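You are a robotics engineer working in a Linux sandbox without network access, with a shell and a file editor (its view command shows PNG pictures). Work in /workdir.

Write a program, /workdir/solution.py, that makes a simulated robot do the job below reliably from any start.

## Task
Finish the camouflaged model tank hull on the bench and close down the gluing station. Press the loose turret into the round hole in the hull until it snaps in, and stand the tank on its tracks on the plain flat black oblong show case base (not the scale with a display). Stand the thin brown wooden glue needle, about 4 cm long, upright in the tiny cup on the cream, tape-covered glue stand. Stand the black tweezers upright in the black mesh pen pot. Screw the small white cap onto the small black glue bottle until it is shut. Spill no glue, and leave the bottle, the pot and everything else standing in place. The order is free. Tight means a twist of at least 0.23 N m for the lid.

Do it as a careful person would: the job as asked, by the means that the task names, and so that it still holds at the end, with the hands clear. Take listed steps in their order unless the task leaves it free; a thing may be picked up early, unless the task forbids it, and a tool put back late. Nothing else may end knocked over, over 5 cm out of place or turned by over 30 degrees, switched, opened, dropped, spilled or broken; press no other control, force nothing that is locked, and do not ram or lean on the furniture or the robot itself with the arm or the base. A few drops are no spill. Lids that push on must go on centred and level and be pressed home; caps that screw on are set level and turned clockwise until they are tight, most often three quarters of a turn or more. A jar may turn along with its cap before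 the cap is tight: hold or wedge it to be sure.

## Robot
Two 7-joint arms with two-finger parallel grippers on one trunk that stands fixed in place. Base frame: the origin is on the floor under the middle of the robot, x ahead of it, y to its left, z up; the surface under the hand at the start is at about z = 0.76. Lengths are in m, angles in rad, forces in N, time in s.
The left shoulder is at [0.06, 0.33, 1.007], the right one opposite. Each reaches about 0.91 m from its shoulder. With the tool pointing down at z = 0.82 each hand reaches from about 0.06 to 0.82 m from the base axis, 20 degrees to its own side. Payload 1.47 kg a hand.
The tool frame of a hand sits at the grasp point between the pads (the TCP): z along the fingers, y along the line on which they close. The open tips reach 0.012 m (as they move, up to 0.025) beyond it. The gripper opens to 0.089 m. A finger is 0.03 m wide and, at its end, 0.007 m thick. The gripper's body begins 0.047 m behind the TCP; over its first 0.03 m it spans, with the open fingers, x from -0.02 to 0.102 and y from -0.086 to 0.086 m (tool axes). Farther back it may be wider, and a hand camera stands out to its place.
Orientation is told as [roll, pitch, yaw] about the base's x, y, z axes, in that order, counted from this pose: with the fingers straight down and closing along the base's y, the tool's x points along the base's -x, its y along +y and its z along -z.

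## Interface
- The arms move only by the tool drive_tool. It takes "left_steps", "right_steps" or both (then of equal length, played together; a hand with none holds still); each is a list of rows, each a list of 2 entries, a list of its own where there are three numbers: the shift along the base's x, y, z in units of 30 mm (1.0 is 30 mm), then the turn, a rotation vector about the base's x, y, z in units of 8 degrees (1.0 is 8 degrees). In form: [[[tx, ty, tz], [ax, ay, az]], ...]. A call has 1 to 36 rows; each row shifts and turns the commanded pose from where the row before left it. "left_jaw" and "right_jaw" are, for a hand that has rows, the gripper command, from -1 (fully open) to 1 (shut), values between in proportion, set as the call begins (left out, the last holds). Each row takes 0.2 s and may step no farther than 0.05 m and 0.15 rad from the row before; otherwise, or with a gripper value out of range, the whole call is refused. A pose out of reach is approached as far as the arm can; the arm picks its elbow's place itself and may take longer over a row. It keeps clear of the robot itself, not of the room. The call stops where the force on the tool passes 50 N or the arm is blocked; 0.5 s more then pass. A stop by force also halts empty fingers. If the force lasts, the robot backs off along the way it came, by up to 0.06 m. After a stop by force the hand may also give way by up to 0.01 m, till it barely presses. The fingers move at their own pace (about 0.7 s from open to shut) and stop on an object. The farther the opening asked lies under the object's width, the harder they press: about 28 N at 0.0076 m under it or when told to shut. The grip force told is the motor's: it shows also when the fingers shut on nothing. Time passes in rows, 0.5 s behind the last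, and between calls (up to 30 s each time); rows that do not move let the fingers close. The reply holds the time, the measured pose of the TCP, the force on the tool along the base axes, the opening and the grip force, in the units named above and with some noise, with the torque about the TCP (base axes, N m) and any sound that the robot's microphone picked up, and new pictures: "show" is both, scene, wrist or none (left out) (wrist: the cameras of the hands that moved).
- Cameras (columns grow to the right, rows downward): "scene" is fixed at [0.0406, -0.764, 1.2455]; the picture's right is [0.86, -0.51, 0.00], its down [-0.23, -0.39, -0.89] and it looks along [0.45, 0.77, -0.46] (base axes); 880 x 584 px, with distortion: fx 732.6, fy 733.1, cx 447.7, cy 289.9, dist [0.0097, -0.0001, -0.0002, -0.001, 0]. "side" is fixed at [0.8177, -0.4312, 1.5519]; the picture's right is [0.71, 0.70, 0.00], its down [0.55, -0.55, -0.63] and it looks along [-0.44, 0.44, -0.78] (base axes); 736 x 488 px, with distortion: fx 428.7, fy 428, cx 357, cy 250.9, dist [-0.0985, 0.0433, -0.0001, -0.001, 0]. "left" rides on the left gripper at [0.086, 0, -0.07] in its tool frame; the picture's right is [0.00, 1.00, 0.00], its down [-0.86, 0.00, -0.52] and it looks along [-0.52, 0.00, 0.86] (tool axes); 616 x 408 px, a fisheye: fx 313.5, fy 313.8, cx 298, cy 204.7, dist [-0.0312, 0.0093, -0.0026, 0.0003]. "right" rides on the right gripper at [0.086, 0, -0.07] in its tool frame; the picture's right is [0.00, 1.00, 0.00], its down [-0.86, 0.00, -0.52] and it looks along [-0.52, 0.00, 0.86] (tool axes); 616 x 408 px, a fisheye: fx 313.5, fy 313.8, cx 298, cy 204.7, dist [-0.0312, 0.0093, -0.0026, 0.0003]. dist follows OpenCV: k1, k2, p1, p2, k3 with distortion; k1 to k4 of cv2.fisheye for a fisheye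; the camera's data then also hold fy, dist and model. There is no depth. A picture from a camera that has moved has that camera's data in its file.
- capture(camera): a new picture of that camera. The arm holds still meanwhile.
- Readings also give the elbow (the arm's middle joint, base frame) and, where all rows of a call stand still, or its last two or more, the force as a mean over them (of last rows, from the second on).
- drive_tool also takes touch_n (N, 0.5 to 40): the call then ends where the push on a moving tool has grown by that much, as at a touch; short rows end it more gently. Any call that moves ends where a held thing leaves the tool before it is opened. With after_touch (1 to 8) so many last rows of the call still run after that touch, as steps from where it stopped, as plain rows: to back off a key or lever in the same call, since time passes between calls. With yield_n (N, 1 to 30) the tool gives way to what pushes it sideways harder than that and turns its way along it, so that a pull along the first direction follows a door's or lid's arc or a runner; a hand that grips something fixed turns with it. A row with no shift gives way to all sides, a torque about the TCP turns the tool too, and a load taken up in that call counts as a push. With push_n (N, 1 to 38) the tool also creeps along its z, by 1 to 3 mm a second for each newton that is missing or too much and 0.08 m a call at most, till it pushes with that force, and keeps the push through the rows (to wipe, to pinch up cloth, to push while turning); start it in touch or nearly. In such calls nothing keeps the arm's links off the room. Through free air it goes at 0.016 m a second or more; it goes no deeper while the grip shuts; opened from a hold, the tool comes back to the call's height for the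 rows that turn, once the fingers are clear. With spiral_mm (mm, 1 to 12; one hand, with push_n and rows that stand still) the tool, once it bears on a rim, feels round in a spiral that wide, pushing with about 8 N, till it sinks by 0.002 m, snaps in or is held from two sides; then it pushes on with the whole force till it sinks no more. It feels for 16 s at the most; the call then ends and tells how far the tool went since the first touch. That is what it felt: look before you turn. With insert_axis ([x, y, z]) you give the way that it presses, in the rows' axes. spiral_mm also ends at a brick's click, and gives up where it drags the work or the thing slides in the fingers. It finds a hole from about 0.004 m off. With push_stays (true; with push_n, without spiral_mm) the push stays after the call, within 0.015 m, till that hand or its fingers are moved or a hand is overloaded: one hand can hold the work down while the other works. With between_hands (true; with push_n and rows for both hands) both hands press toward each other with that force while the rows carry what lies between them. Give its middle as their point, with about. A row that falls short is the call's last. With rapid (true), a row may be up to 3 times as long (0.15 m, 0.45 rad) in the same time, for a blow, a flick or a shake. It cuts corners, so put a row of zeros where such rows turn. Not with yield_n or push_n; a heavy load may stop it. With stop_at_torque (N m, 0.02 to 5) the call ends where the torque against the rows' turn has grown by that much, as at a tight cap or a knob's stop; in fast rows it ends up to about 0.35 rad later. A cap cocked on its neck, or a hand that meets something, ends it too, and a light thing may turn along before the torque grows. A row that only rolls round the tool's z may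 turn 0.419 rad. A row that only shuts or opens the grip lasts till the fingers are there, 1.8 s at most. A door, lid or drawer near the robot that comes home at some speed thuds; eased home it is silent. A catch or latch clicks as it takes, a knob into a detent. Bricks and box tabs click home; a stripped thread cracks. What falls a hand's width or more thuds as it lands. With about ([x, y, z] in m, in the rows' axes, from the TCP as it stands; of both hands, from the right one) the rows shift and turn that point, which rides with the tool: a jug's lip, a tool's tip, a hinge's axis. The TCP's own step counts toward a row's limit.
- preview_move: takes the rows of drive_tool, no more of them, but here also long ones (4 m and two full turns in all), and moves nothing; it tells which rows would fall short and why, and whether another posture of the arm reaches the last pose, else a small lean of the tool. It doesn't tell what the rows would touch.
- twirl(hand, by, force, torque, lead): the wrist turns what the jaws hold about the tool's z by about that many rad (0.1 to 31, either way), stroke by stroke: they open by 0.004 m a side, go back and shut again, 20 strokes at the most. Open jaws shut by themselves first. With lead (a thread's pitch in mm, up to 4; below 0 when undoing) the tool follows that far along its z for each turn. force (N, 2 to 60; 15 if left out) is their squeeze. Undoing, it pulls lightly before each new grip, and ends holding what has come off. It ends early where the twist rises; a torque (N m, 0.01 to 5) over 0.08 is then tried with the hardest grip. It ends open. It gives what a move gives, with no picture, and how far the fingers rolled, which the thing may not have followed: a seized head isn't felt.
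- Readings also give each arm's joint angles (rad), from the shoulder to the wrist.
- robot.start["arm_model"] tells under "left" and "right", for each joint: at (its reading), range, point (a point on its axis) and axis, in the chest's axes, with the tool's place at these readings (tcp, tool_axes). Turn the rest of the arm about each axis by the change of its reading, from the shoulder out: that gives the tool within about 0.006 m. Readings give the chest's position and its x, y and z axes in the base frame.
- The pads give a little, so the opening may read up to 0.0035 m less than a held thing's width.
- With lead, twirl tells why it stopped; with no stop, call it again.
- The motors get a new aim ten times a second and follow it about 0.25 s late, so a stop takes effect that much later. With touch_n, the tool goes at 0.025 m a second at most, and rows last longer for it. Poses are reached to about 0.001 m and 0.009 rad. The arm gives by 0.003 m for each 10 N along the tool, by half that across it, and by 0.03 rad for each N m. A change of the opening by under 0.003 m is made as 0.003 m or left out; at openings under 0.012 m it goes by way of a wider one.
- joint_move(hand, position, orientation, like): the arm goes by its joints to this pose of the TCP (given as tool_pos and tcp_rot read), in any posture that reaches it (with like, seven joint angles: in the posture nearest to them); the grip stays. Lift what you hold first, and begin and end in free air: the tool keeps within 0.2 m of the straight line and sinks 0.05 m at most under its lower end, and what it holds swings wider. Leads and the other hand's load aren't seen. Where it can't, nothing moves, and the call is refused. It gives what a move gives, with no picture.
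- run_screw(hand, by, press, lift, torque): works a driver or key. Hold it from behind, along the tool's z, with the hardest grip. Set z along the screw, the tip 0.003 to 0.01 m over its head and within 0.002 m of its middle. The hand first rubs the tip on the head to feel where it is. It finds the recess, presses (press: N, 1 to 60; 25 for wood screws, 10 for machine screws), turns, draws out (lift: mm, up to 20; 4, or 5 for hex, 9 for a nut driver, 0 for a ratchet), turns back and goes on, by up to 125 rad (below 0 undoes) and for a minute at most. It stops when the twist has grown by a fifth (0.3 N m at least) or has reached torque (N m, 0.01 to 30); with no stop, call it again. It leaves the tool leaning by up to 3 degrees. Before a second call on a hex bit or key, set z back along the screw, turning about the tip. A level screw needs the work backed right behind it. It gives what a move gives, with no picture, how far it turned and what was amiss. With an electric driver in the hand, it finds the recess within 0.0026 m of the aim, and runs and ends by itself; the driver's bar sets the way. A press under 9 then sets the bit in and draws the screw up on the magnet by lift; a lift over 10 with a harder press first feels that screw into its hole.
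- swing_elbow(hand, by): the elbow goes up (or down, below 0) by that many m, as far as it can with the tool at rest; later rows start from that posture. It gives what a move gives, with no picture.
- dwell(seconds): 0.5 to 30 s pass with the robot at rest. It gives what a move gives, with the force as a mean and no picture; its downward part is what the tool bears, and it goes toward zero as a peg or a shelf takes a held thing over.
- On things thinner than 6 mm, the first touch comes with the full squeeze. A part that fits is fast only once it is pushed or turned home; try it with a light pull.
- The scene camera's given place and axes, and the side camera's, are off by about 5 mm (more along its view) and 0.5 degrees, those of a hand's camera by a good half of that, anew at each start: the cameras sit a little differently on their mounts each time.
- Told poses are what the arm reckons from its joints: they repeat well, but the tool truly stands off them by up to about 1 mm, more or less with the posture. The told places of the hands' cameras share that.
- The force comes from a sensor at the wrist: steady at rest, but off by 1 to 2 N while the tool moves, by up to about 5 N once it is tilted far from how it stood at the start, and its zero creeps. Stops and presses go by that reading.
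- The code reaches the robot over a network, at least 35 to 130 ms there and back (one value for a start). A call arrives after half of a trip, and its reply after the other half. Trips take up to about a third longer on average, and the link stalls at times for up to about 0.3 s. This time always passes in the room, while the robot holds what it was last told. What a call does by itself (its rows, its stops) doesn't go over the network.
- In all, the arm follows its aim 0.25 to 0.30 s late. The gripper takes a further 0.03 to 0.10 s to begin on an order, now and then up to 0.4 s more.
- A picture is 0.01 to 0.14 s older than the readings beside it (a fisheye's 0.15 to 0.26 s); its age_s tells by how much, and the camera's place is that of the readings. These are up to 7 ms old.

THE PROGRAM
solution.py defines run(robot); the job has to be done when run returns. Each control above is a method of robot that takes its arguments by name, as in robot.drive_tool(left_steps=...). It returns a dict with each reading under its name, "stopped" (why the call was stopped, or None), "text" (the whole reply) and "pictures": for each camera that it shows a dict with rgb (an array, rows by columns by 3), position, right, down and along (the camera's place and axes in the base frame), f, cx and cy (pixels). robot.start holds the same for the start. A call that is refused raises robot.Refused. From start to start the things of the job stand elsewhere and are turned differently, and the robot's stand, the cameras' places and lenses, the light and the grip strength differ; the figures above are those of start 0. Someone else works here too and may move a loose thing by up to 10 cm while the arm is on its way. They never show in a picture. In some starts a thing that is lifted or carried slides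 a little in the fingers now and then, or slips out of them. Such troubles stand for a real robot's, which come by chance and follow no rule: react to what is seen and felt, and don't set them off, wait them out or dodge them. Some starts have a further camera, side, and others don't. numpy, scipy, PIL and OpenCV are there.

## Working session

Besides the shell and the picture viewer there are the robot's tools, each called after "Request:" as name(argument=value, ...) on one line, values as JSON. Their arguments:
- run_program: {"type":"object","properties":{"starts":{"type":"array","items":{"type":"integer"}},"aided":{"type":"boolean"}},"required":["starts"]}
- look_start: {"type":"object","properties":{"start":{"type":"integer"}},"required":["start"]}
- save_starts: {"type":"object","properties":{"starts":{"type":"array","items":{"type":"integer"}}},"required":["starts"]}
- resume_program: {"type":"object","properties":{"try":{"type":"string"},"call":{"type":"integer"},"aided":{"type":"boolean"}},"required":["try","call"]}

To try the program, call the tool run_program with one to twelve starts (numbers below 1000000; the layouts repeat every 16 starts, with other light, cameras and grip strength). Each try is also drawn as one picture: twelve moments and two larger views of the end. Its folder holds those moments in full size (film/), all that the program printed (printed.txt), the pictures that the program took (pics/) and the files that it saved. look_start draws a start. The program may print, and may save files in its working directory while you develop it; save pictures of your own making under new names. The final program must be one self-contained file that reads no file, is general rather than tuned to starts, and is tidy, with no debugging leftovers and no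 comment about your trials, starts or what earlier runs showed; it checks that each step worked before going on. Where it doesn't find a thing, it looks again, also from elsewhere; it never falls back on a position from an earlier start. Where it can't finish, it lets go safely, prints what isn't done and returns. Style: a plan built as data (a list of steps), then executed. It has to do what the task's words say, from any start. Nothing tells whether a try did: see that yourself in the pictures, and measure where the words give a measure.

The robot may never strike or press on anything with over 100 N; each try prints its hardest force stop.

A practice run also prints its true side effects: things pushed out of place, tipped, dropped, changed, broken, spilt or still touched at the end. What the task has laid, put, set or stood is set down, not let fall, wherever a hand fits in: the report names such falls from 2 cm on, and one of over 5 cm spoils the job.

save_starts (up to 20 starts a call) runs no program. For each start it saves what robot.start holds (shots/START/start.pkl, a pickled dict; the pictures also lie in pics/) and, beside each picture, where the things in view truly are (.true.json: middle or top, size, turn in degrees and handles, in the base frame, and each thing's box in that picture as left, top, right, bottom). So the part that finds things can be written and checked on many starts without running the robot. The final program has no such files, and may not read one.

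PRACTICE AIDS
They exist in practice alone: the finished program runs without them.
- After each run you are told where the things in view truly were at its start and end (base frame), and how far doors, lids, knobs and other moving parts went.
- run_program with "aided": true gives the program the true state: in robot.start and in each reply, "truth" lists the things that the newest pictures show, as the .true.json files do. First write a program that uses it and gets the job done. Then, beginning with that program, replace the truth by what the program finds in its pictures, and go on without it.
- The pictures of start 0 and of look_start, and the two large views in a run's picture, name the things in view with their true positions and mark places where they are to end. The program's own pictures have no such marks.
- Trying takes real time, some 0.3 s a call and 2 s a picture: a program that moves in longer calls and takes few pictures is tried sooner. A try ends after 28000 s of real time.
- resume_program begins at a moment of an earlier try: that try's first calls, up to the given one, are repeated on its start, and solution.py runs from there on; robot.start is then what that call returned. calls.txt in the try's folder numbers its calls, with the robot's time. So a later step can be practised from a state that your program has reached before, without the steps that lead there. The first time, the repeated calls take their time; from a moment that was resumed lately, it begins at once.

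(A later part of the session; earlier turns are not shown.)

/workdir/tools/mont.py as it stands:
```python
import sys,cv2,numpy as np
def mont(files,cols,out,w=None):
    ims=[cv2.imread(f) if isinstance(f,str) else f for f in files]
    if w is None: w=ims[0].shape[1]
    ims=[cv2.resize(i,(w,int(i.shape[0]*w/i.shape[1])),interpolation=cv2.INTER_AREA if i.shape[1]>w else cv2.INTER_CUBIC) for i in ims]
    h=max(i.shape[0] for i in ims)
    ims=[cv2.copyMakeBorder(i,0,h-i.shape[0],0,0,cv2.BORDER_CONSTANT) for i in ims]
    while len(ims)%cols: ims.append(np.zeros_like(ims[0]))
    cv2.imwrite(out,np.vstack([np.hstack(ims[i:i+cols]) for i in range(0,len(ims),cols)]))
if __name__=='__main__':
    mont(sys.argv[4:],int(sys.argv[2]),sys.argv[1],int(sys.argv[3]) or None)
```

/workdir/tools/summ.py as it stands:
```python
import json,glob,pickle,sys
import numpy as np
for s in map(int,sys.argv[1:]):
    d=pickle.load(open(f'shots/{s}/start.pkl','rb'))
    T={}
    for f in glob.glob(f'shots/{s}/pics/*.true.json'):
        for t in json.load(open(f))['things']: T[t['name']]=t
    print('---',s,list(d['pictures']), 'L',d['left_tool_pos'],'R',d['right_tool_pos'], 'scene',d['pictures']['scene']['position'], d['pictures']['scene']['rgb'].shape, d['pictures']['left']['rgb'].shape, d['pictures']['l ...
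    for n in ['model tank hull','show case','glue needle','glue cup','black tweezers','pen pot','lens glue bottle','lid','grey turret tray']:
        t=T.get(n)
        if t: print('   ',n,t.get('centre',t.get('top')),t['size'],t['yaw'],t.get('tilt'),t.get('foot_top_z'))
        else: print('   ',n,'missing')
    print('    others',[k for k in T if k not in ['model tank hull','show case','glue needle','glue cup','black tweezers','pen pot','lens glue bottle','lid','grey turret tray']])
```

```bash
cd /workdir; grep -v '^move' runs/003_start0/printed.txt | cut -c1-300; grep '^move' runs/003_start0/printed.txt | head -24 | cut -c1-200
cat > dev/cam.py <<'E'
import numpy as np, cv2, pickle
from scipy.spatial.transform import Rotation as Rot
R0=np.diag([-1.,1.,-1.])
def rpy2R(r): return Rot.from_euler('xyz',r).as_matrix()@R0
class Cam:
    def __init__(s,pic,delta=None):
        s.pic=pic; s.rgb=pic['rgb']
        R=np.stack([pic['right'],pic['down'],pic['along']],1); U,_,Vt=np.linalg.svd(R); s.R=U@Vt
        s.p=np.array(pic['position'],float)
        if delta is not None:
            s.p=s.p+s.R@delta[:3]; s.R=s.R@Rot.from_rotvec(delta[3:6]).as_matrix()
        s.f=np.array([pic['f'],pic.get('fy',pic['f'])]); s.c=np.array([pic['cx'],pic['cy']]); s.k=np.array(pic['dist']); s.fish=pic['model']=='fisheye'
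    def proj(s,P):
        Q=(np.asarray(P)-s.p)@s.R
        return s.projc(Q)
    def projc(s,Q):
        if s.fish:
            r=np.hypot(Q[...,0],Q[...,1]); th=np.arctan2(r,Q[...,2]); t2=th*th
            d=th*(1+t2*(s.k[0]+t2*(s.k[1]+t2*(s.k[2]+t2*s.k[3]))))
            return Q[...,:2]*(d/np.maximum(r,1e-12))[...,None]*s.f+s.c
        x=Q[...,0]/Q[...,2]; y=Q[...,1]/Q[...,2]; r2=x*x+y*y; k1,k2,p1,p2,k3=s.k
        g=1+r2*(k1+r2*(k2+r2*k3))
        return np.stack([x*g+2*p1*x*y+p2*(r2+2*x*x),y*g+p1*(r2+2*y*y)+2*p2*x*y],-1)*s.f+s.c
    def rayc(s,uv):
        m=(np.asarray(uv,float)-s.c)/s.f
        if s.fish:
            d=np.hypot(m[...,0],m[...,1]); th=d.copy()
            for _ in range(8):
                t2=th*th; th=d/(1+t2*(s.k[0]+t2*(s.k[1]+t2*(s.k[2]+t2*s.k[3]))))
            return np.concatenate([m*(np.sin(th)/np.maximum(d,1e-12))[...,None],np.cos(th)[...,None]],-1)
        K=np.array([[s.f[0],0,s.c[0]],[0,s.f[1],s.c[1]],[0,0,1]])
        u=cv2.undistortPoints(np.asarray(uv,float).reshape(-1,1,2),K,s.k).reshape(np.shape(uv))
        v=np.concatenate([u,np.ones(u.shape[:-1]+(1,))],-1); return v/np.linalg.norm(v,axis=-1,keepdims=True)
    def ray(s,uv): return s.rayc(uv)@s.R.T
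    def hit(s,uv,z):
        d=s.ray(uv); return s.p+d*((z-s.p[2])/d[...,2])[...,None]
    def plane(s,o,ax,ay,nx,ny):
        g=np.array(o)+np.arange(nx)[None,:,None]*np.array(ax)+np.arange(ny)[:,None,None]*np.array(ay)
        uv=s.proj(g).astype(np.float32)
        return cv2.remap(s.rgb,uv[...,0],uv[...,1],cv2.INTER_CUBIC),uv
    def ortho(s,c,half,res,z):
        n=int(2*half/res)+1
        return s.plane([c[0]-half,c[1]-half,z],[0,res,0],[res,0,0],n,n)
def load(f): return pickle.load(open(f,'rb'))
def save(f,rgb): cv2.imwrite(f,np.ascontiguousarray(rgb[...,::-1]) if rgb.ndim==3 else rgb)
E
cat > tools/ba.py <<'E'
import sys,glob; sys.path.insert(0,'dev')
from cam import *
from scipy.optimize import least_squares
def feats(c):
    half,res=0.25,0.0007; C=[0.35,0.0]
    im,uv=c.ortho(C,half,res,0.76)
    m=((uv[...,0]>30)&(uv[...,0]<585)&(uv[...,1]>5)&(uv[...,1]<250)|((uv[...,0]>205)&(uv[...,0]<395)&(uv[...,1]>5)&(uv[...,1]<380))).astype(np.uint8)
    g=cv2.cvtColor(im,cv2.COLOR_RGB2GRAY)
    k,d=cv2.SIFT_create(contrastThreshold=0.015).detectAndCompute(g,cv2.erode(m,np.ones((9,9))))
    xy=np.array([p.pt for p in k]); P=np.c_[C[0]-half+xy[:,1]*res,C[1]-half+xy[:,0]*res,np.full(len(xy),0.76)]
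    return P,c.proj(P),d
def calib(files):
    pics=[load(f) for f in files]; cams=[Cam(p) for p in pics]; F=[feats(c) for c in cams]
    M=[]
    for i in range(len(F)):
        for j in range(i):
            for a,b in cv2.BFMatcher().knnMatch(F[i][2],F[j][2],k=2):
                if a.distance<0.75*b.distance and np.linalg.norm(F[i][0][a.queryIdx]-F[j][0][a.trainIdx])<0.015:
                    M.append((i,j,*F[i][1][a.queryIdx],*F[j][1][a.trainIdx]))
    M=np.array(M); I=M[:,0].astype(int); J=M[:,1].astype(int); print(len(M),'matches')
    ra=cams[0].rayc(M[:,2:4]); rb=cams[0].rayc(M[:,4:6]); n=len(cams)
    def res(x,free):
        cs=[Cam(p,x[:6]) for p in pics]; R=np.array([c.R for c in cs]); P=np.array([c.p for c in cs])
        if free: 
            e=x[7:].reshape(n,6); P=P+e[:,:3]; R=Rot.from_rotvec(e[:,3:]).as_matrix()@R
        def hit(r,K):
            d=np.einsum('nij,nj->ni',R[K],r); return P[K]+d*((x[6]-P[K][:,2])/d[:,2])[:,None]
        r=((hit(ra,I)-hit(rb,J))[:,:2]/0.0003).ravel()
        r=r/np.sqrt(np.sqrt(1+r*r))
        if free: r=np.r_[r,(e/[.0004,.0004,.0004,.001,.001,.001]).ravel()*3]
        return r
    x=least_squares(res,np.r_[np.zeros(6),0.76],args=(0,),loss='cauchy',x_scale=1e-3).x
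    print('mount mm',np.round(x[:3]*1e3,2),'deg',np.round(np.degrees(x[3:6]),3),'z',x[6],'med',np.median(abs(res(x,0))))
    y=least_squares(res,np.r_[x,np.zeros(6*n)],args=(1,),loss='soft_l1',x_scale=1e-3).x
    print('mount mm',np.round(y[:3]*1e3,2),'deg',np.round(np.degrees(y[3:6]),3),'z',y[6],'med',np.median(abs(res(y,1))))
    e=y[7:].reshape(n,6); print(np.round(np.c_[e[:,:3]*1e3,np.degrees(e[:,3:])],2))
    return x
if __name__=='__main__':
    for t in 'LR':
        x=calib(sorted(glob.glob(f'{sys.argv[1]}/*cal{t}.pkl'))); np.save(f'view/cal{t}.npy',x)
E
python3 tools/ba.py runs/003_start0
```

```text
touch 1 0 stopped in row 10 (right hand): the force on the tool changed by as much as was asked; the commanded pose now lies on the row's line, as far along as the tool got [0.3214, -0.4198, 0.7844] [-0.004, 0.001, 0.0] 0.0 [0.0, 0.1, 0.4]
time_s: 75.0
left_tool_pos: [0.35, 0.4487, 1.0506]
left_tcp_rot: [0.0, 0.0, 0.002]
left_wrist_force: [-0.1, 0.1, 0.1]
left_moment: [-0.03, -0.02, 0.01]
left_finger_gap: 0.0888
left_gripper_force: 0.1
left_joint angles: [-1.391, 1.724, 2.566, 2.142, -1.037, 2.466, -2.213]
left_elbow: [0.141, 0.616, 1.006]
right_tool_pos: [0.3214, -0.4198, 0.7844]
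right_tcp_rot: [-0.004, 0.001, 0.0]
right_wrist_force: [0.0, 0.1, 0.4]
right_moment: [-0.02, 0.02, 0.01]
right_finger_gap: 0.0
right_gripper_force: 19.6
right_joint angles: [0.763, -0.614, -1.292, 2.855, -0.97, 0.742, -2.789]
right_elbow: [-0.0192, -0.4751, 1.2549]
right joints allow a turn about the tool's z of: [6.283, -0.349]
chest position: [-0.0, -0.0001, 1.007]
chest axes: [[1.0, 0.0, 0.0], [0.0, 1.0, 0.0], [0.0, 0.0, 1.0]]
stopped in row 10 (right hand): the force on the tool changed by as much as was asked; the commanded pose now lies on the row's line, as far along as the tool got
   then [0.3214, -0.4199, 0.7845] [0.03, 0.19, 0.15]
touch 0.75 0 stopped in row 9 (right hand): the force on the tool changed by as much as was asked; the commanded pose now lies on the row's line, as far along as the tool got [0.3202, -0.4195, 0.785] [-0.004, 0.0, 0.0] 0.0108 [0.1, 0.2, 0.8]
   then [0.3201, -0.4195, 0.785] [0.23, 0.19, 0.26]
touch 0.5 0 stopped in row 10 (right hand): the force on the tool changed by as much as was asked; the commanded pose now lies on the row's line, as far along as the tool got [0.3209, -0.4201, 0.7853] [0.004, -0.004, 0.0] 0.022 [-0.2, 0.2, 0.2]
   then [0.321, -0.4201, 0.7853] [-0.09, 0.02, 0.08]
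touch 0 0 stopped in row 10 (right hand): the force on the tool changed by as much as was asked; the commanded pose now lies on the row's line, as far along as the tool got [0.3205, -0.4195, 0.7836] [0.0, 0.007, 0.0] 0.0448 [0.1, 0.1, 0.2]
   then [0.3207, -0.4196, 0.7836] [0.2, 0.27, 0.04]
touch -0.5 0 stopped in row 12 (right hand): the force on the tool changed by as much as was asked; the commanded pose now lies on the row's line, as far along as the tool got [0.3205, -0.42, 0.7795] [-0.002, 0.0, 0.0] 0.0668 [0.2, -0.1, 0.6]
   then [0.3204, -0.42, 0.7796] [0.29, -0.14, 0.53]
touch -1 0 stopped in row 16 (right hand): the force on the tool changed by as much as was asked; the commanded pose now lies on the row's line, as far along as the tool got [0.3205, -0.4199, 0.7724] [-0.002, -0.002, 0.0] 0.0888 [0.0, -0.1, 0.5]
   then [0.3204, -0.4199, 0.7724] [0.38, -0.08, 0.55]
touch 0.8 20 stopped in row 7 (right hand): the force on the tool changed by as much as was asked; the commanded pose now lies on the row's line, as far along as the tool got [0.3194, -0.4201, 0.7886] [-0.004, 0.351, -0.003] 0.0096 [-0.1, 0.6, 1.1]
   then [0.3194, -0.4201, 0.7886] [-0.08, 0.65, 0.89]
touch 0.8 45 stopped in row 7 (right hand): the force on the tool changed by as much as was asked; the commanded pose now lies on the row's line, as far along as the tool got [0.3197, -0.42, 0.7907] [0.003, 0.784, 0.005] 0.0096 [0.5, 0.8, 1.8]
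   then [0.3197, -0.4199, 0.7908] [0.62, 0.81, 1.75]
touch 0.8 -20 stopped in row 8 (right hand): the force on the tool changed by as much as was asked; the commanded pose now lies on the row's line, as far along as the tool got [0.3203, -0.4191, 0.7888] [0.002, -0.347, 0.0] 0.0096 [0.2, -0.5, -0.2]
   then [0.3198, -0.4197, 0.7887] [0.12, -0.33, -0.32]
move right [ 0.3  -0.45  1.05] err [1.2 0.9 0.4] [0. 0. 0.] q [0.778, -1.131, -0.681, 2.356, -0.62, 1.768, -2.833] t 2.7
move left [ 0.2612 -0.04    0.9471] err [ 0.1 -0.6 -0.5] [0.17 0.   0.  ] q [1.459, -0.143, -0.37, 2.246, -0.063, 1.031, -2.018] t 4.9
move left [ 0.3552 -0.04    0.8791] err [-0.2 -1.4  0.1] [-0.26 -0.08 -0.17] q [1.232, 0.4, -0.539, 1.829, 0.487, 1.353, -2.653] t 7.5
move left [ 0.3178 -0.0278  0.8614] err [0.5 0.5 0.1] [0.28 0.12 0.08] q [1.389, 0.063, -0.447, 2.3, 0.038, 0.789, -3.007] t 11.5
move left [ 0.33   -0.0227  0.9095] err [0.2 0.2 0.3] [-0.32  0.11  0.24] q [-0.34, 0.956, 1.676, 2.011, -0.955, 1.571, -3.06] t 16.6
move left [ 0.3422 -0.0278  0.8614] err [-9.6  3.4 36.2] [ 6.91 -2.61 33.32] q [-0.147, 1.724, 2.044, 2.007, -1.48, 2.187, -3.06] t 18.9
move left [ 0.3876 -0.0298  0.93  ] err [-55.    5.3 -32.4] [ 6.25 -5.04 68.26] q [-0.143, 1.719, 2.042, 2.005, -1.48, 2.189, -3.058] t 20.8
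move left [ 0.2944 -0.0492  0.856 ] err [32.8 23.3 36.2] [-9.96 18.67 20.83] q [-0.042, 1.869, 2.14, 2.028, -1.618, 2.358, -3.061] t 22.8
move left [0.3331 0.016  0.868 ] err [-0.7 -0.4  0.5] [ 0.06 -0.28 -0.34] q [-0.681, 1.861, 1.89, 2.356, -1.438, 1.712, -2.553] t 26.0
move left [ 0.3253 -0.0638  0.8504] err [-0.2  0.3 -0.6] [0.02 0.02 0.23] q [-0.016, 1.382, 1.676, 1.754, -1.234, 1.925, -1.726] t 29.2
move left [0.4 0.  1. ] err [0.4 0.8 0.2] [0.17 0.11 0.17] q [-0.384, 1.307, 2.018, 1.841, -1.175, 1.913, -1.553] t 32.0
move left [0.35 0.45 1.05] err [ 0.4 -1.   0.2] [-0.06  0.11  0.  ] q [-1.391, 1.728, 2.564, 2.142, -1.037, 2.466, -2.215] t 35.1
move right [ 0.2612 -0.04    0.9471] err [0. 0. 0.] [0. 0. 0.] q [1.194, -0.382, -0.213, 2.471, -0.091, 1.047, -2.1] t 38.7
move right [ 0.3552 -0.04    0.8791] err [ 0.5  0.9 -0.3] [-0.    0.32  0.23] q [1.08, 0.223, -0.468, 2.04, 0.358, 1.297, -2.707] t 42.1
move right [ 0.3178 -0.0278  0.8614] err [-0.3  0.4  0.3] [ 0.    0.   -0.09] q [1.206, -0.084, -0.34, 2.461, -0.04, 0.763, -1.457] t 45.3
move right [ 0.33   -0.0227  0.9095] err [-0.1  0.2  0.2] [-0.09 -0.17 -0.04] q [1.18, -0.227, -0.372, 2.48, 0.052, 0.747, -0.794] t 48.2
move right [ 0.3422 -0.0278  0.8614] err [-0.4 -0.5  0.1] [-0.24  0.08 -0.33] q [1.084, -0.028, -0.264, 2.402, -0.014, 0.771, 0.051] t 51.2
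move right [ 0.3876 -0.0298  0.93  ] err [-0.9 -0.2  0.6] [ 0.21 -0.2   0.  ] q [1.018, -0.049, -0.272, 2.204, -0.014, 0.981, 0.581] t 54.0
move right [ 0.2944 -0.0492  0.856 ] err [ 0.5 -0.1 -1. ] [-0.2   0.04 -0.24] q [0.852, -0.33, -0.037, 2.876, -0.99, 0.208, 0.763] t 57.4
move right [0.3331 0.016  0.868 ] err [-0.4 -0.1  0. ] [0.11 0.21 0.1 ] q [1.393, 0.291, -0.503, 1.977, 0.084, 1.216, -1.229] t 61.1
move right [ 0.3253 -0.0638  0.8504] err [ 0.5 -0.3  0.4] [ 0.17 -0.4   0.07] q [1.344, -0.246, -0.677, 2.679, 0.255, 0.525, -2.313] t 64.3
move right [ 0.4 -0.1  1. ] err [-0.1 -0.7  0.1] [ 0.    0.29 -0.29] q [1.267, -0.269, -0.613, 2.171, -0.161, 1.201, -2.405] t 67.1
move right [ 0.32 -0.42  0.85] err [-1.1  1.1 -0.5] [ 0.11 -0.11  0.29] q [0.618, -0.859, -1.014, 2.819, -0.829, 1.052, -2.843] t 70.0
move right [ 0.32 -0.42  0.8 ] err [ 1.  -0.2 -0.3] [-0.23  0.06  0.  ] q [0.709, -0.682, -1.211, 2.852, -0.939, 0.826, -2.805] t 71.2
4970 matches
mount mm [-3.74 -0.17  6.87] deg [-0.416  0.974 -2.152] z 0.7601127135298696 med 1.2610916137168684
mount mm [  3.72   3.01 212.96] deg [-1.055  0.389 -2.854] z 0.7778660067433714 med 0.006153773785047733
[[ 4.421e+01  2.000e-02 -5.642e+01 -0.000e+00  0.000e+00  0.000e+00]
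 [ 2.000e-01  9.500e-01  1.184e+01  0.000e+00  0.000e+00 -0.000e+00]
 [-6.700e+00  6.770e+00  2.843e+01  0.000e+00 -0.000e+00  0.000e+00]
 [-8.300e-01 -6.640e+00 -1.693e+01 -0.000e+00  0.000e+00 -0.000e+00]
 [ 8.000e-02  1.200e-01 -4.790e+00  0.000e+00 -0.000e+00 -0.000e+00]
 [ 1.100e-01  1.400e-01 -4.800e+00  0.000e+00 -0.000e+00 -0.000e+00]
 [ 1.520e+00 -5.300e-01 -0.000e+00 -0.000e+00 -0.000e+00 -0.000e+00]
 [-1.680e+00 -2.400e-01  1.206e+01 -0.000e+00 -0.000e+00 -0.000e+00]
 [-1.092e+01 -1.200e-01  3.865e+01 -0.000e+00 -0.000e+00  0.000e+00]]
1967 matches
mount mm [ 2.2  -2.    6.46] deg [-0.151  0.05  -0.266] z 0.7593394918046616 med 1.9391468791306783
mount mm [  2.81   3.45 213.13] deg [-1.01   0.659 -1.996] z 0.7646373542120066 med 0.03847431932880596
[[ 4.452e+01  1.130e+00 -6.969e+01 -0.000e+00  0.000e+00  0.000e+00]
 [-4.000e-02 -4.900e-01 -5.900e-01 -0.000e+00  0.000e+00 -0.000e+00]
 [-5.520e+00  7.670e+00  1.492e+01 -0.000e+00  0.000e+00  0.000e+00]
 [ 1.500e-01 -6.480e+00 -2.981e+01  0.000e+00 -0.000e+00 -0.000e+00]
 [ 8.600e+00  1.284e+01  1.482e+01 -0.000e+00  0.000e+00 -0.000e+00]
 [-2.752e+01 -6.000e-02 -5.347e+01 -0.000e+00 -0.000e+00 -0.000e+00]
 [-7.000e-02  1.047e+01  1.825e+01  0.000e+00 -0.000e+00  0.000e+00]
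 [ 8.300e-01 -4.400e-01 -0.000e+00 -0.000e+00 -0.000e+00  0.000e+00]
 [-1.242e+01 -1.200e-01  2.439e+01 -0.000e+00 -0.000e+00  0.000e+00]]
```

```bash
cd /workdir; cat > tools/ba.py <<'E'
import sys,glob; sys.path.insert(0,'dev')
from cam import *
from scipy.optimize import least_squares
def feats(c):
    half,res=0.25,0.0007; C=[0.35,0.0]
    im,uv=c.ortho(C,half,res,0.76)
    m=((uv[...,0]>30)&(uv[...,0]<585)&(uv[...,1]>5)&(uv[...,1]<250)|((uv[...,0]>205)&(uv[...,0]<395)&(uv[...,1]>5)&(uv[...,1]<380))).astype(np.uint8)
    g=cv2.cvtColor(im,cv2.COLOR_RGB2GRAY)
    k,d=cv2.SIFT_create(contrastThreshold=0.015).detectAndCompute(g,cv2.erode(m,np.ones((9,9))))
    xy=np.array([p.pt for p in k])-0.25; P=np.c_[C[0]-half+xy[:,1]*res,C[1]-half+xy[:,0]*res,np.full(len(xy),0.76)]
    return P,c.proj(P),d
def calib(files):
    pics=[load(f) for f in files]; cams=[Cam(p) for p in pics]; F=[feats(c) for c in cams]
    M=[]
    for i in range(len(F)):
        for j in range(i):
            if np.linalg.norm(cams[i].p-cams[j].p)<0.03: continue
            for a,b in cv2.BFMatcher().knnMatch(F[i][2],F[j][2],k=2):
                if a.distance<0.75*b.distance and np.linalg.norm(F[i][0][a.queryIdx]-F[j][0][a.trainIdx])<0.02:
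                    M.append((i,j,*F[i][1][a.queryIdx],*F[j][1][a.trainIdx]))
    M=np.array(M); I=M[:,0].astype(int); J=M[:,1].astype(int); print(len(M),'matches')
    ra=cams[0].rayc(M[:,2:4]); rb=cams[0].rayc(M[:,4:6]); n=len(cams)
    def res(x,free):
        cs=[Cam(p,x[:6]) for p in pics]; R=np.array([c.R for c in cs]); P=np.array([c.p for c in cs])
        if free: 
            e=x[7:].reshape(n,6); P=P+e[:,:3]; R=Rot.from_rotvec(e[:,3:]).as_matrix()@R
        d=np.einsum('nij,nj->ni',R[I],ra); X=P[I]+d*((x[6]-P[I][:,2])/d[:,2])[:,None]
        r=(cams[0].projc(np.einsum('nji,nj->ni',R[J],X-P[J]))-M[:,4:6])/0.5
        q=(r*r).sum(1,keepdims=True); r=(r*np.sqrt(np.log1p(q)/q)).ravel()
        if free: r=np.r_[r,(e/[.0004,.0004,.0004,.001,.001,.001]).ravel()*2]
        return r
    x=least_squares(res,np.r_[np.zeros(6),0.76],args=(0,),x_scale=1e-3).x
    print('mount mm',np.round(x[:3]*1e3,2),'deg',np.round(np.degrees(x[3:6]),3),'z',x[6],'med',np.median(abs(res(x,0))))
    y=least_squares(res,np.r_[x,np.zeros(6*n)],args=(1,),x_scale=1e-3).x
    print('mount mm',np.round(y[:3]*1e3,2),'deg',np.round(np.degrees(y[3:6]),3),'z',y[6],'med',np.median(abs(res(y,1))))
    e=y[7:].reshape(n,6); np.set_printoptions(suppress=True); print(np.round(np.c_[e[:,:3]*1e3,np.degrees(e[:,3:])],2))
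    return y[:7]
if __name__=='__main__':
    for t in 'LR':
        x=calib(sorted(glob.glob(f'{sys.argv[1]}/*cal{t}.pkl'))); np.save(f'view/cal{t}.npy',x)
E
python3 tools/ba.py runs/003_start0
```

```text
2422 matches
mount mm [-0.45  1.39 -0.89] deg [-0.099  0.19   0.153] z 0.759993222643205 med 1.1879504790294086
mount mm [-0.04  1.17 -0.28] deg [-0.127  0.116  0.299] z 0.7595189089671287 med 1.0957263824162649
[[-0.03  0.14  0.25 -0.01 -0.02  0.01]
 [ 0.18 -0.12  0.16 -0.02 -0.01 -0.02]
 [ 0.09 -0.14  0.34 -0.01 -0.04  0.01]
 [ 0.3  -0.17 -0.17 -0.03 -0.02  0.06]
 [-0.08  0.03 -0.04  0.02  0.01  0.03]
 [-0.09  0.05 -0.1   0.01  0.02  0.03]
 [ 0.01  0.13 -0.35  0.03  0.    0.04]
 [-0.08 -0.03 -0.06  0.06 -0.06 -0.14]
 [-0.31  0.12 -0.03 -0.02 -0.01 -0.  ]]
2203 matches
mount mm [ 2.06 -2.32  6.38] deg [-0.211  0.076 -0.297] z 0.759269915194435 med 1.0252659742897179
mount mm [ 2.66 -2.15  6.87] deg [-0.193 -0.062 -0.232] z 0.7594083514901816 med 0.9587235182312435
[[ 0.16  0.16 -0.    0.   -0.    0.01]
 [-0.13 -0.07 -0.19 -0.02  0.01 -0.01]
 [-0.05  0.05  0.09  0.01 -0.01  0.01]
 [ 0.15  0.16  0.05  0.02 -0.    0.02]
 [ 0.01  0.02 -0.06  0.01  0.01  0.01]
 [ 0.04  0.    0.11 -0.03 -0.    0.01]
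 [-0.14 -0.04 -0.01  0.01  0.   -0.03]
 [ 0.18 -0.18  0.08 -0.   -0.02 -0.  ]
 [-0.23 -0.11 -0.07 -0.03 -0.01 -0.  ]]
```

```bash
cd /workdir; cat > tools/fk0.py <<'E'
import sys,glob; sys.path.insert(0,'dev')
from cam import *
np.set_printoptions(suppress=True,precision=4,linewidth=150)
def fk(m,q):
    T=np.eye(4); Ts=[]
    for a,p,dq in zip(m['axis'],m['point'],np.array(q)-m['at']):
        a=np.array(a)/np.linalg.norm(a); R=Rot.from_rotvec(a*dq).as_matrix(); A=np.eye(4); A[:3,:3]=R; A[:3,3]=p-R@p
        T=T@A; Ts.append(T)
    return T[:3,:3]@m['tcp']+T[:3,3]+[0,0,1.007], T[:3,:3]@np.array(m['tool_axes']).T, Ts
for s in (0,1):
  st=load(f'shots/{s}/start.pkl')
  for h in('left','right'):
    m=st['arm_model'][h]
    p,R,Ts=fk(m,np.zeros(7)); print(h,p,'\n',R)
    for T,a,pt in zip(Ts,m['axis'],m['point']): print('   ',T[:3,:3]@a,T[:3,:3]@pt+T[:3,3])
st=load(f'shots/0/start.pkl')
for f in sorted(glob.glob('runs/003_start0/*.pkl')):
    d=load(f)['state']; h='left' if 'calL' in f else 'right'
    p,R,_=fk(st['arm_model'][h],d[h+'_joint angles'])
    print(h,(p-d[h+'_tool_pos'])*1e3,np.degrees(Rot.from_matrix(R@rpy2R(d[h+'_tcp_rot']).T).as_rotvec()))
E
python3 tools/fk0.py
```

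```text
left [-0.041   0.3299  1.8893] 
 [[-1.      0.0001  0.0001]
 [-0.0001 -1.      0.    ]
 [ 0.0001  0.      1.    ]]
    [ 0.  0. -1.] [0.06 0.33 0.  ]
    [0. 1. 0.] [0.06 0.33 0.  ]
    [-0.0001  0.     -1.    ] [0.06  0.33  0.293]
    [-0.  1. -0.] [0.1125 0.33   0.293 ]
    [-0.0001 -0.     -1.    ] [0.035  0.3299 0.6355]
    [-0.0001  1.     -0.    ] [0.035  0.3299 0.6355]
    [-0.0001 -0.     -1.    ] [-0.041   0.33    0.7325]
right [-0.041  -0.33    1.8893] 
 [[-1.      0.0001  0.0002]
 [-0.0001 -1.     -0.    ]
 [ 0.0002 -0.      1.    ]]
    [0. 0. 1.] [ 0.06 -0.33  0.  ]
    [0. 1. 0.] [ 0.06 -0.33  0.  ]
    [ 0.0001 -0.      1.    ] [ 0.06   -0.33    0.2931]
    [-0.0001  1.     -0.    ] [ 0.1125 -0.33    0.293 ]
    [0.0001 0.     1.0001] [ 0.035  -0.33    0.6355]
    [-0.0001  1.     -0.    ] [ 0.035  -0.33    0.6355]
    [ 0.0002 -0.      1.    ] [-0.041  -0.33    0.7325]
left [-0.0409  0.3299  1.8894] 
 [[-1.      0.0003 -0.0001]
 [-0.0003 -1.     -0.    ]
 [-0.0001 -0.      1.    ]]
    [ 0.  0. -1.] [0.06 0.33 0.  ]
    [ 0.0001  1.     -0.    ] [0.06 0.33 0.  ]
    [-0. -0. -1.] [0.06  0.33  0.293]
    [-0.  1. -0.] [0.1125 0.33   0.293 ]
    [-0.0001 -0.0001 -1.    ] [0.035  0.33   0.6355]
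    [-0.0002  1.     -0.    ] [0.035  0.33   0.6355]
    [ 0.0001  0.     -1.    ] [-0.0409  0.33    0.7326]
right [-0.0411 -0.33    1.8892] 
 [[-1.      0.0001  0.    ]
 [-0.0001 -1.     -0.0001]
 [ 0.     -0.0001  1.    ]]
    [0. 0. 1.] [ 0.06 -0.33  0.  ]
    [-0.0001  1.      0.    ] [ 0.06 -0.33  0.  ]
    [-0.0001 -0.      1.    ] [ 0.06  -0.33   0.293]
    [-0.  1. -0.] [ 0.1125 -0.33    0.293 ]
    [ 0. -0.  1.] [ 0.035  -0.33    0.6354]
    [-0.0001  1.      0.    ] [ 0.035  -0.33    0.6354]
    [ 0.     -0.0001  1.    ] [-0.0411 -0.33    0.7324]
left [-0.3779  0.0216 -0.3712] [0.005  0.0728 0.0296]
left [-0.2849  0.0922 -0.2377] [ 0.0333 -0.0353  0.0663]
left [0.0546 0.4976 0.1056] [0.0018 0.0625 0.1569]
left [0.2521 0.4209 0.2197] [ 0.0044 -0.0402  0.021 ]
left [0.2235 0.0963 0.4173] [0.0092 0.0259 0.0398]
left [0.2235 0.0963 0.4173] [-0.0138 -0.0854  0.0249]
left [ 0.2622 -0.0486 -0.1316] [ 0.0534 -0.005  -0.0042]
left [ 0.198  -0.2166 -0.0063] [-0.0167 -0.0084  0.0148]
left [-0.2122 -0.0986 -0.2638] [0.0479 0.0227 0.0109]
right [-0.0083  0.1958  0.2811] [-0.0054 -0.0494 -0.0429]
right [-0.4492  0.6271  0.2079] [0.0936 0.047  0.0253]
right [-0.2423  0.1662  0.1786] [ 0.0192 -0.0519  0.0062]
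right [-0.1463 -0.264   0.0222] [-0.0422  0.0138  0.0032]
right [-0.431   0.2545 -0.2655] [-0.0826 -0.0512  0.0967]
right [ 0.0862 -0.0166  0.1704] [-0.0161  0.0436  0.0388]
right [ 0.0778 -0.0111 -0.2781] [ 0.0103 -0.0152  0.015 ]
right [-0.5692  0.1492 -0.3274] [-0.0554  0.0726 -0.0046]
right [ 0.769   0.0358 -0.0129] [-0.0413 -0.0564 -0.0637]
```

Request:
save_starts(starts=[16,17,100,1003,54321,777777])

```text
shots/16: start.pkl, pics/000_scene.true.json, pics/000_right.true.json, pics/000_left.true.json, pics/000_side.true.json
shots/17: start.pkl, pics/000_scene.true.json, pics/000_right.true.json, pics/000_left.true.json, pics/000_side.true.json
shots/100: start.pkl, pics/000_scene.true.json, pics/000_right.true.json, pics/000_left.true.json, pics/000_side.true.json
shots/1003: start.pkl, pics/000_scene.true.json, pics/000_right.true.json, pics/000_left.true.json, pics/000_side.true.json
shots/54321: start.pkl, pics/000_scene.true.json, pics/000_right.true.json, pics/000_left.true.json, pics/000_side.true.json
shots/777777: start.pkl, pics/000_scene.true.json, pics/000_right.true.json, pics/000_left.true.json, pics/000_side.true.json
```

```bash
cd /workdir; python3 tools/summ.py 16 17 100 1003 54321 777777 | grep -v others | cut -c1-220; python3 tools/mont.py view/a.png 4 460 shots/{0,1,2,3,4,5,6,7,8,9,10,11,12,13,14,15,16,17,100,1003}/pics/000_left.png
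```

```text
--- 16 ['scene', 'right', 'left', 'side'] L [0.4468, 0.1205, 1.0476] R [0.449, -0.253, 1.0868] scene [0.1801 0.7647 1.1271] (584, 880, 3) (408, 616, 3) 313.5 fisheye
    model tank hull [0.368, 0.074, 0.771] [0.05, 0.104, 0.022] -106.0 0 [0.76, 0.782]
    show case [0.316, 0.19, 0.766] [0.08, 0.17, 0.012] -86.0 0 [0.76, 0.772]
    glue needle [0.273, 0.125, 0.762] [0.004, 0.003, 0.035] -90.0 90 [0.76, 0.763]
    glue cup [0.331, -0.041, 0.779] [0.01, 0.01] -90.0 None None
    black tweezers [0.264, -0.289, 0.764] [0.14, 0.004, 0.009] -65.0 0 [0.76, 0.769]
    pen pot [0.62, -0.237, 0.764] [0.055, 0.055] 113.0 None None
    lens glue bottle [0.664, -0.089, 0.796] [0.027, 0.027, 0.073] 116.0 0 [0.76, 0.833]
    lid [0.48, -0.22, 0.768] [0.018, 0.018, 0.016] -90.0 0 [0.76, 0.776]
    grey turret tray missing
--- 17 ['scene', 'right', 'left', 'side'] L [0.3745, 0.114, 1.0947] R [0.3763, -0.2705, 1.1011] scene [0.5107 0.77   1.2022] (584, 880, 3) (408, 616, 3) 313.5 fisheye
    model tank hull [0.353, 0.042, 0.771] [0.05, 0.104, 0.022] -99.0 0 [0.76, 0.782]
    show case [0.33, 0.17, 0.766] [0.08, 0.17, 0.012] -90.0 0 [0.76, 0.772]
    glue needle [0.273, 0.075, 0.762] [0.004, 0.003, 0.035] -90.0 90 [0.76, 0.763]
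    glue cup [0.331, -0.091, 0.779] [0.01, 0.01] -90.0 None None
    black tweezers [0.227, -0.172, 0.764] [0.14, 0.004, 0.009] 82.0 0 [0.76, 0.769]
    pen pot [0.638, -0.321, 0.764] [0.055, 0.055] 98.0 None None
    lens glue bottle [0.622, -0.211, 0.796] [0.027, 0.027, 0.073] 130.0 0 [0.76, 0.833]
    lid [0.48, -0.27, 0.768] [0.018, 0.018, 0.016] -90.0 0 [0.76, 0.776]
    grey turret tray missing
--- 100 ['scene', 'right', 'left', 'side'] L [0.4346, 0.1591, 1.0141] R [0.4227, -0.1883, 1.0734] scene [0.8415 0.6472 1.2389] (584, 880, 3) (408, 616, 3) 313.5 fisheye
    model tank hull [0.409, 0.103, 0.771] [0.05, 0.104, 0.022] 19.0 0 [0.76, 0.782]
    show case [0.38, 0.22, 0.766] [0.08, 0.17, 0.012] -90.0 0 [0.76, 0.772]
    glue needle [0.323, 0.125, 0.762] [0.004, 0.003, 0.035] -90.0 90 [0.76, 0.763]
    glue cup [0.381, -0.041, 0.779] [0.01, 0.01] -90.0 None None
    black tweezers [0.317, -0.26, 0.764] [0.14, 0.004, 0.009] 174.0 0 [0.76, 0.769]
    pen pot [0.637, -0.195, 0.764] [0.055, 0.055] -162.0 None None
    lens glue bottle [0.544, -0.172, 0.796] [0.027, 0.027, 0.073] -138.0 0 [0.76, 0.833]
    lid missing
    grey turret tray missing
--- 1003 ['scene', 'right', 'left', 'side'] L [0.3808, 0.0937, 1.0926] R [0.4413, -0.2248, 1.0914] scene [0.8272 0.7146 1.073 ] (584, 880, 3) (408, 616, 3) 313.5 fisheye
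    model tank hull [0.33, 0.09, 0.771] [0.05, 0.104, 0.022] 14.0 0 [0.76, 0.782]
    show case missing
    glue needle [0.273, 0.125, 0.762] [0.004, 0.003, 0.035] -90.0 90 [0.76, 0.763]
    glue cup [0.331, -0.041, 0.779] [0.01, 0.01] -90.0 None None
    black tweezers [0.242, -0.299, 0.764] [0.14, 0.004, 0.009] -58.0 0 [0.76, 0.769]
    pen pot [0.637, -0.231, 0.809] [0.08, 0.08, 0.098] 59.0 0 [0.76, 0.858]
    lens glue bottle [0.25, -0.127, 0.796] [0.027, 0.027, 0.073] 81.0 0 [0.76, 0.833]
    lid [0.48, -0.22, 0.768] [0.018, 0.018, 0.016] -90.0 0 [0.76, 0.776]
    grey turret tray missing
--- 54321 ['scene', 'right', 'left', 'side'] L [0.3863, 0.0663, 1.0952] R [0.4098, -0.2155, 1.0295] scene [1.2179 0.1181 1.1556] (584, 880, 3) (408, 616, 3) 313.5 fisheye
    model tank hull [0.353, 0.042, 0.771] [0.05, 0.104, 0.022] -99.0 0 [0.76, 0.782]
    show case missing
    glue needle [0.273, 0.075, 0.762] [0.004, 0.003, 0.035] -90.0 90 [0.76, 0.763]
    glue cup [0.331, -0.091, 0.779] [0.01, 0.01] -90.0 None None
    black tweezers [0.227, -0.172, 0.764] [0.14, 0.004, 0.009] 82.0 0 [0.76, 0.769]
    pen pot [0.638, -0.321, 0.764] [0.055, 0.055] 98.0 None None
    lens glue bottle [0.622, -0.211, 0.796] [0.027, 0.027, 0.073] 130.0 0 [0.76, 0.833]
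    lid [0.48, -0.27, 0.768] [0.018, 0.018, 0.016] -90.0 0 [0.76, 0.776]
    grey turret tray missing
--- 777777 ['scene', 'right', 'left', 'side'] L [0.3873, 0.0567, 1.0586] R [0.3925, -0.2451, 1.0978] scene [0.3095 0.8059 1.0874] (584, 880, 3) (408, 616, 3) 313.5 fisheye
    model tank hull [0.353, 0.042, 0.771] [0.05, 0.104, 0.022] -99.0 0 [0.76, 0.782]
    show case [0.33, 0.17, 0.766] [0.08, 0.17, 0.012] -90.0 0 [0.76, 0.772]
    glue needle [0.273, 0.075, 0.762] [0.004, 0.003, 0.035] -90.0 90 [0.76, 0.763]
    glue cup [0.331, -0.091, 0.779] [0.01, 0.01] -90.0 None None
    black tweezers [0.227, -0.172, 0.764] [0.14, 0.004, 0.009] 82.0 0 [0.76, 0.769]
    pen pot [0.638, -0.321, 0.764] [0.055, 0.055] 98.0 None None
    lens glue bottle [0.622, -0.211, 0.796] [0.027, 0.027, 0.073] 130.0 0 [0.76, 0.833]
    lid missing
    grey turret tray missing
```

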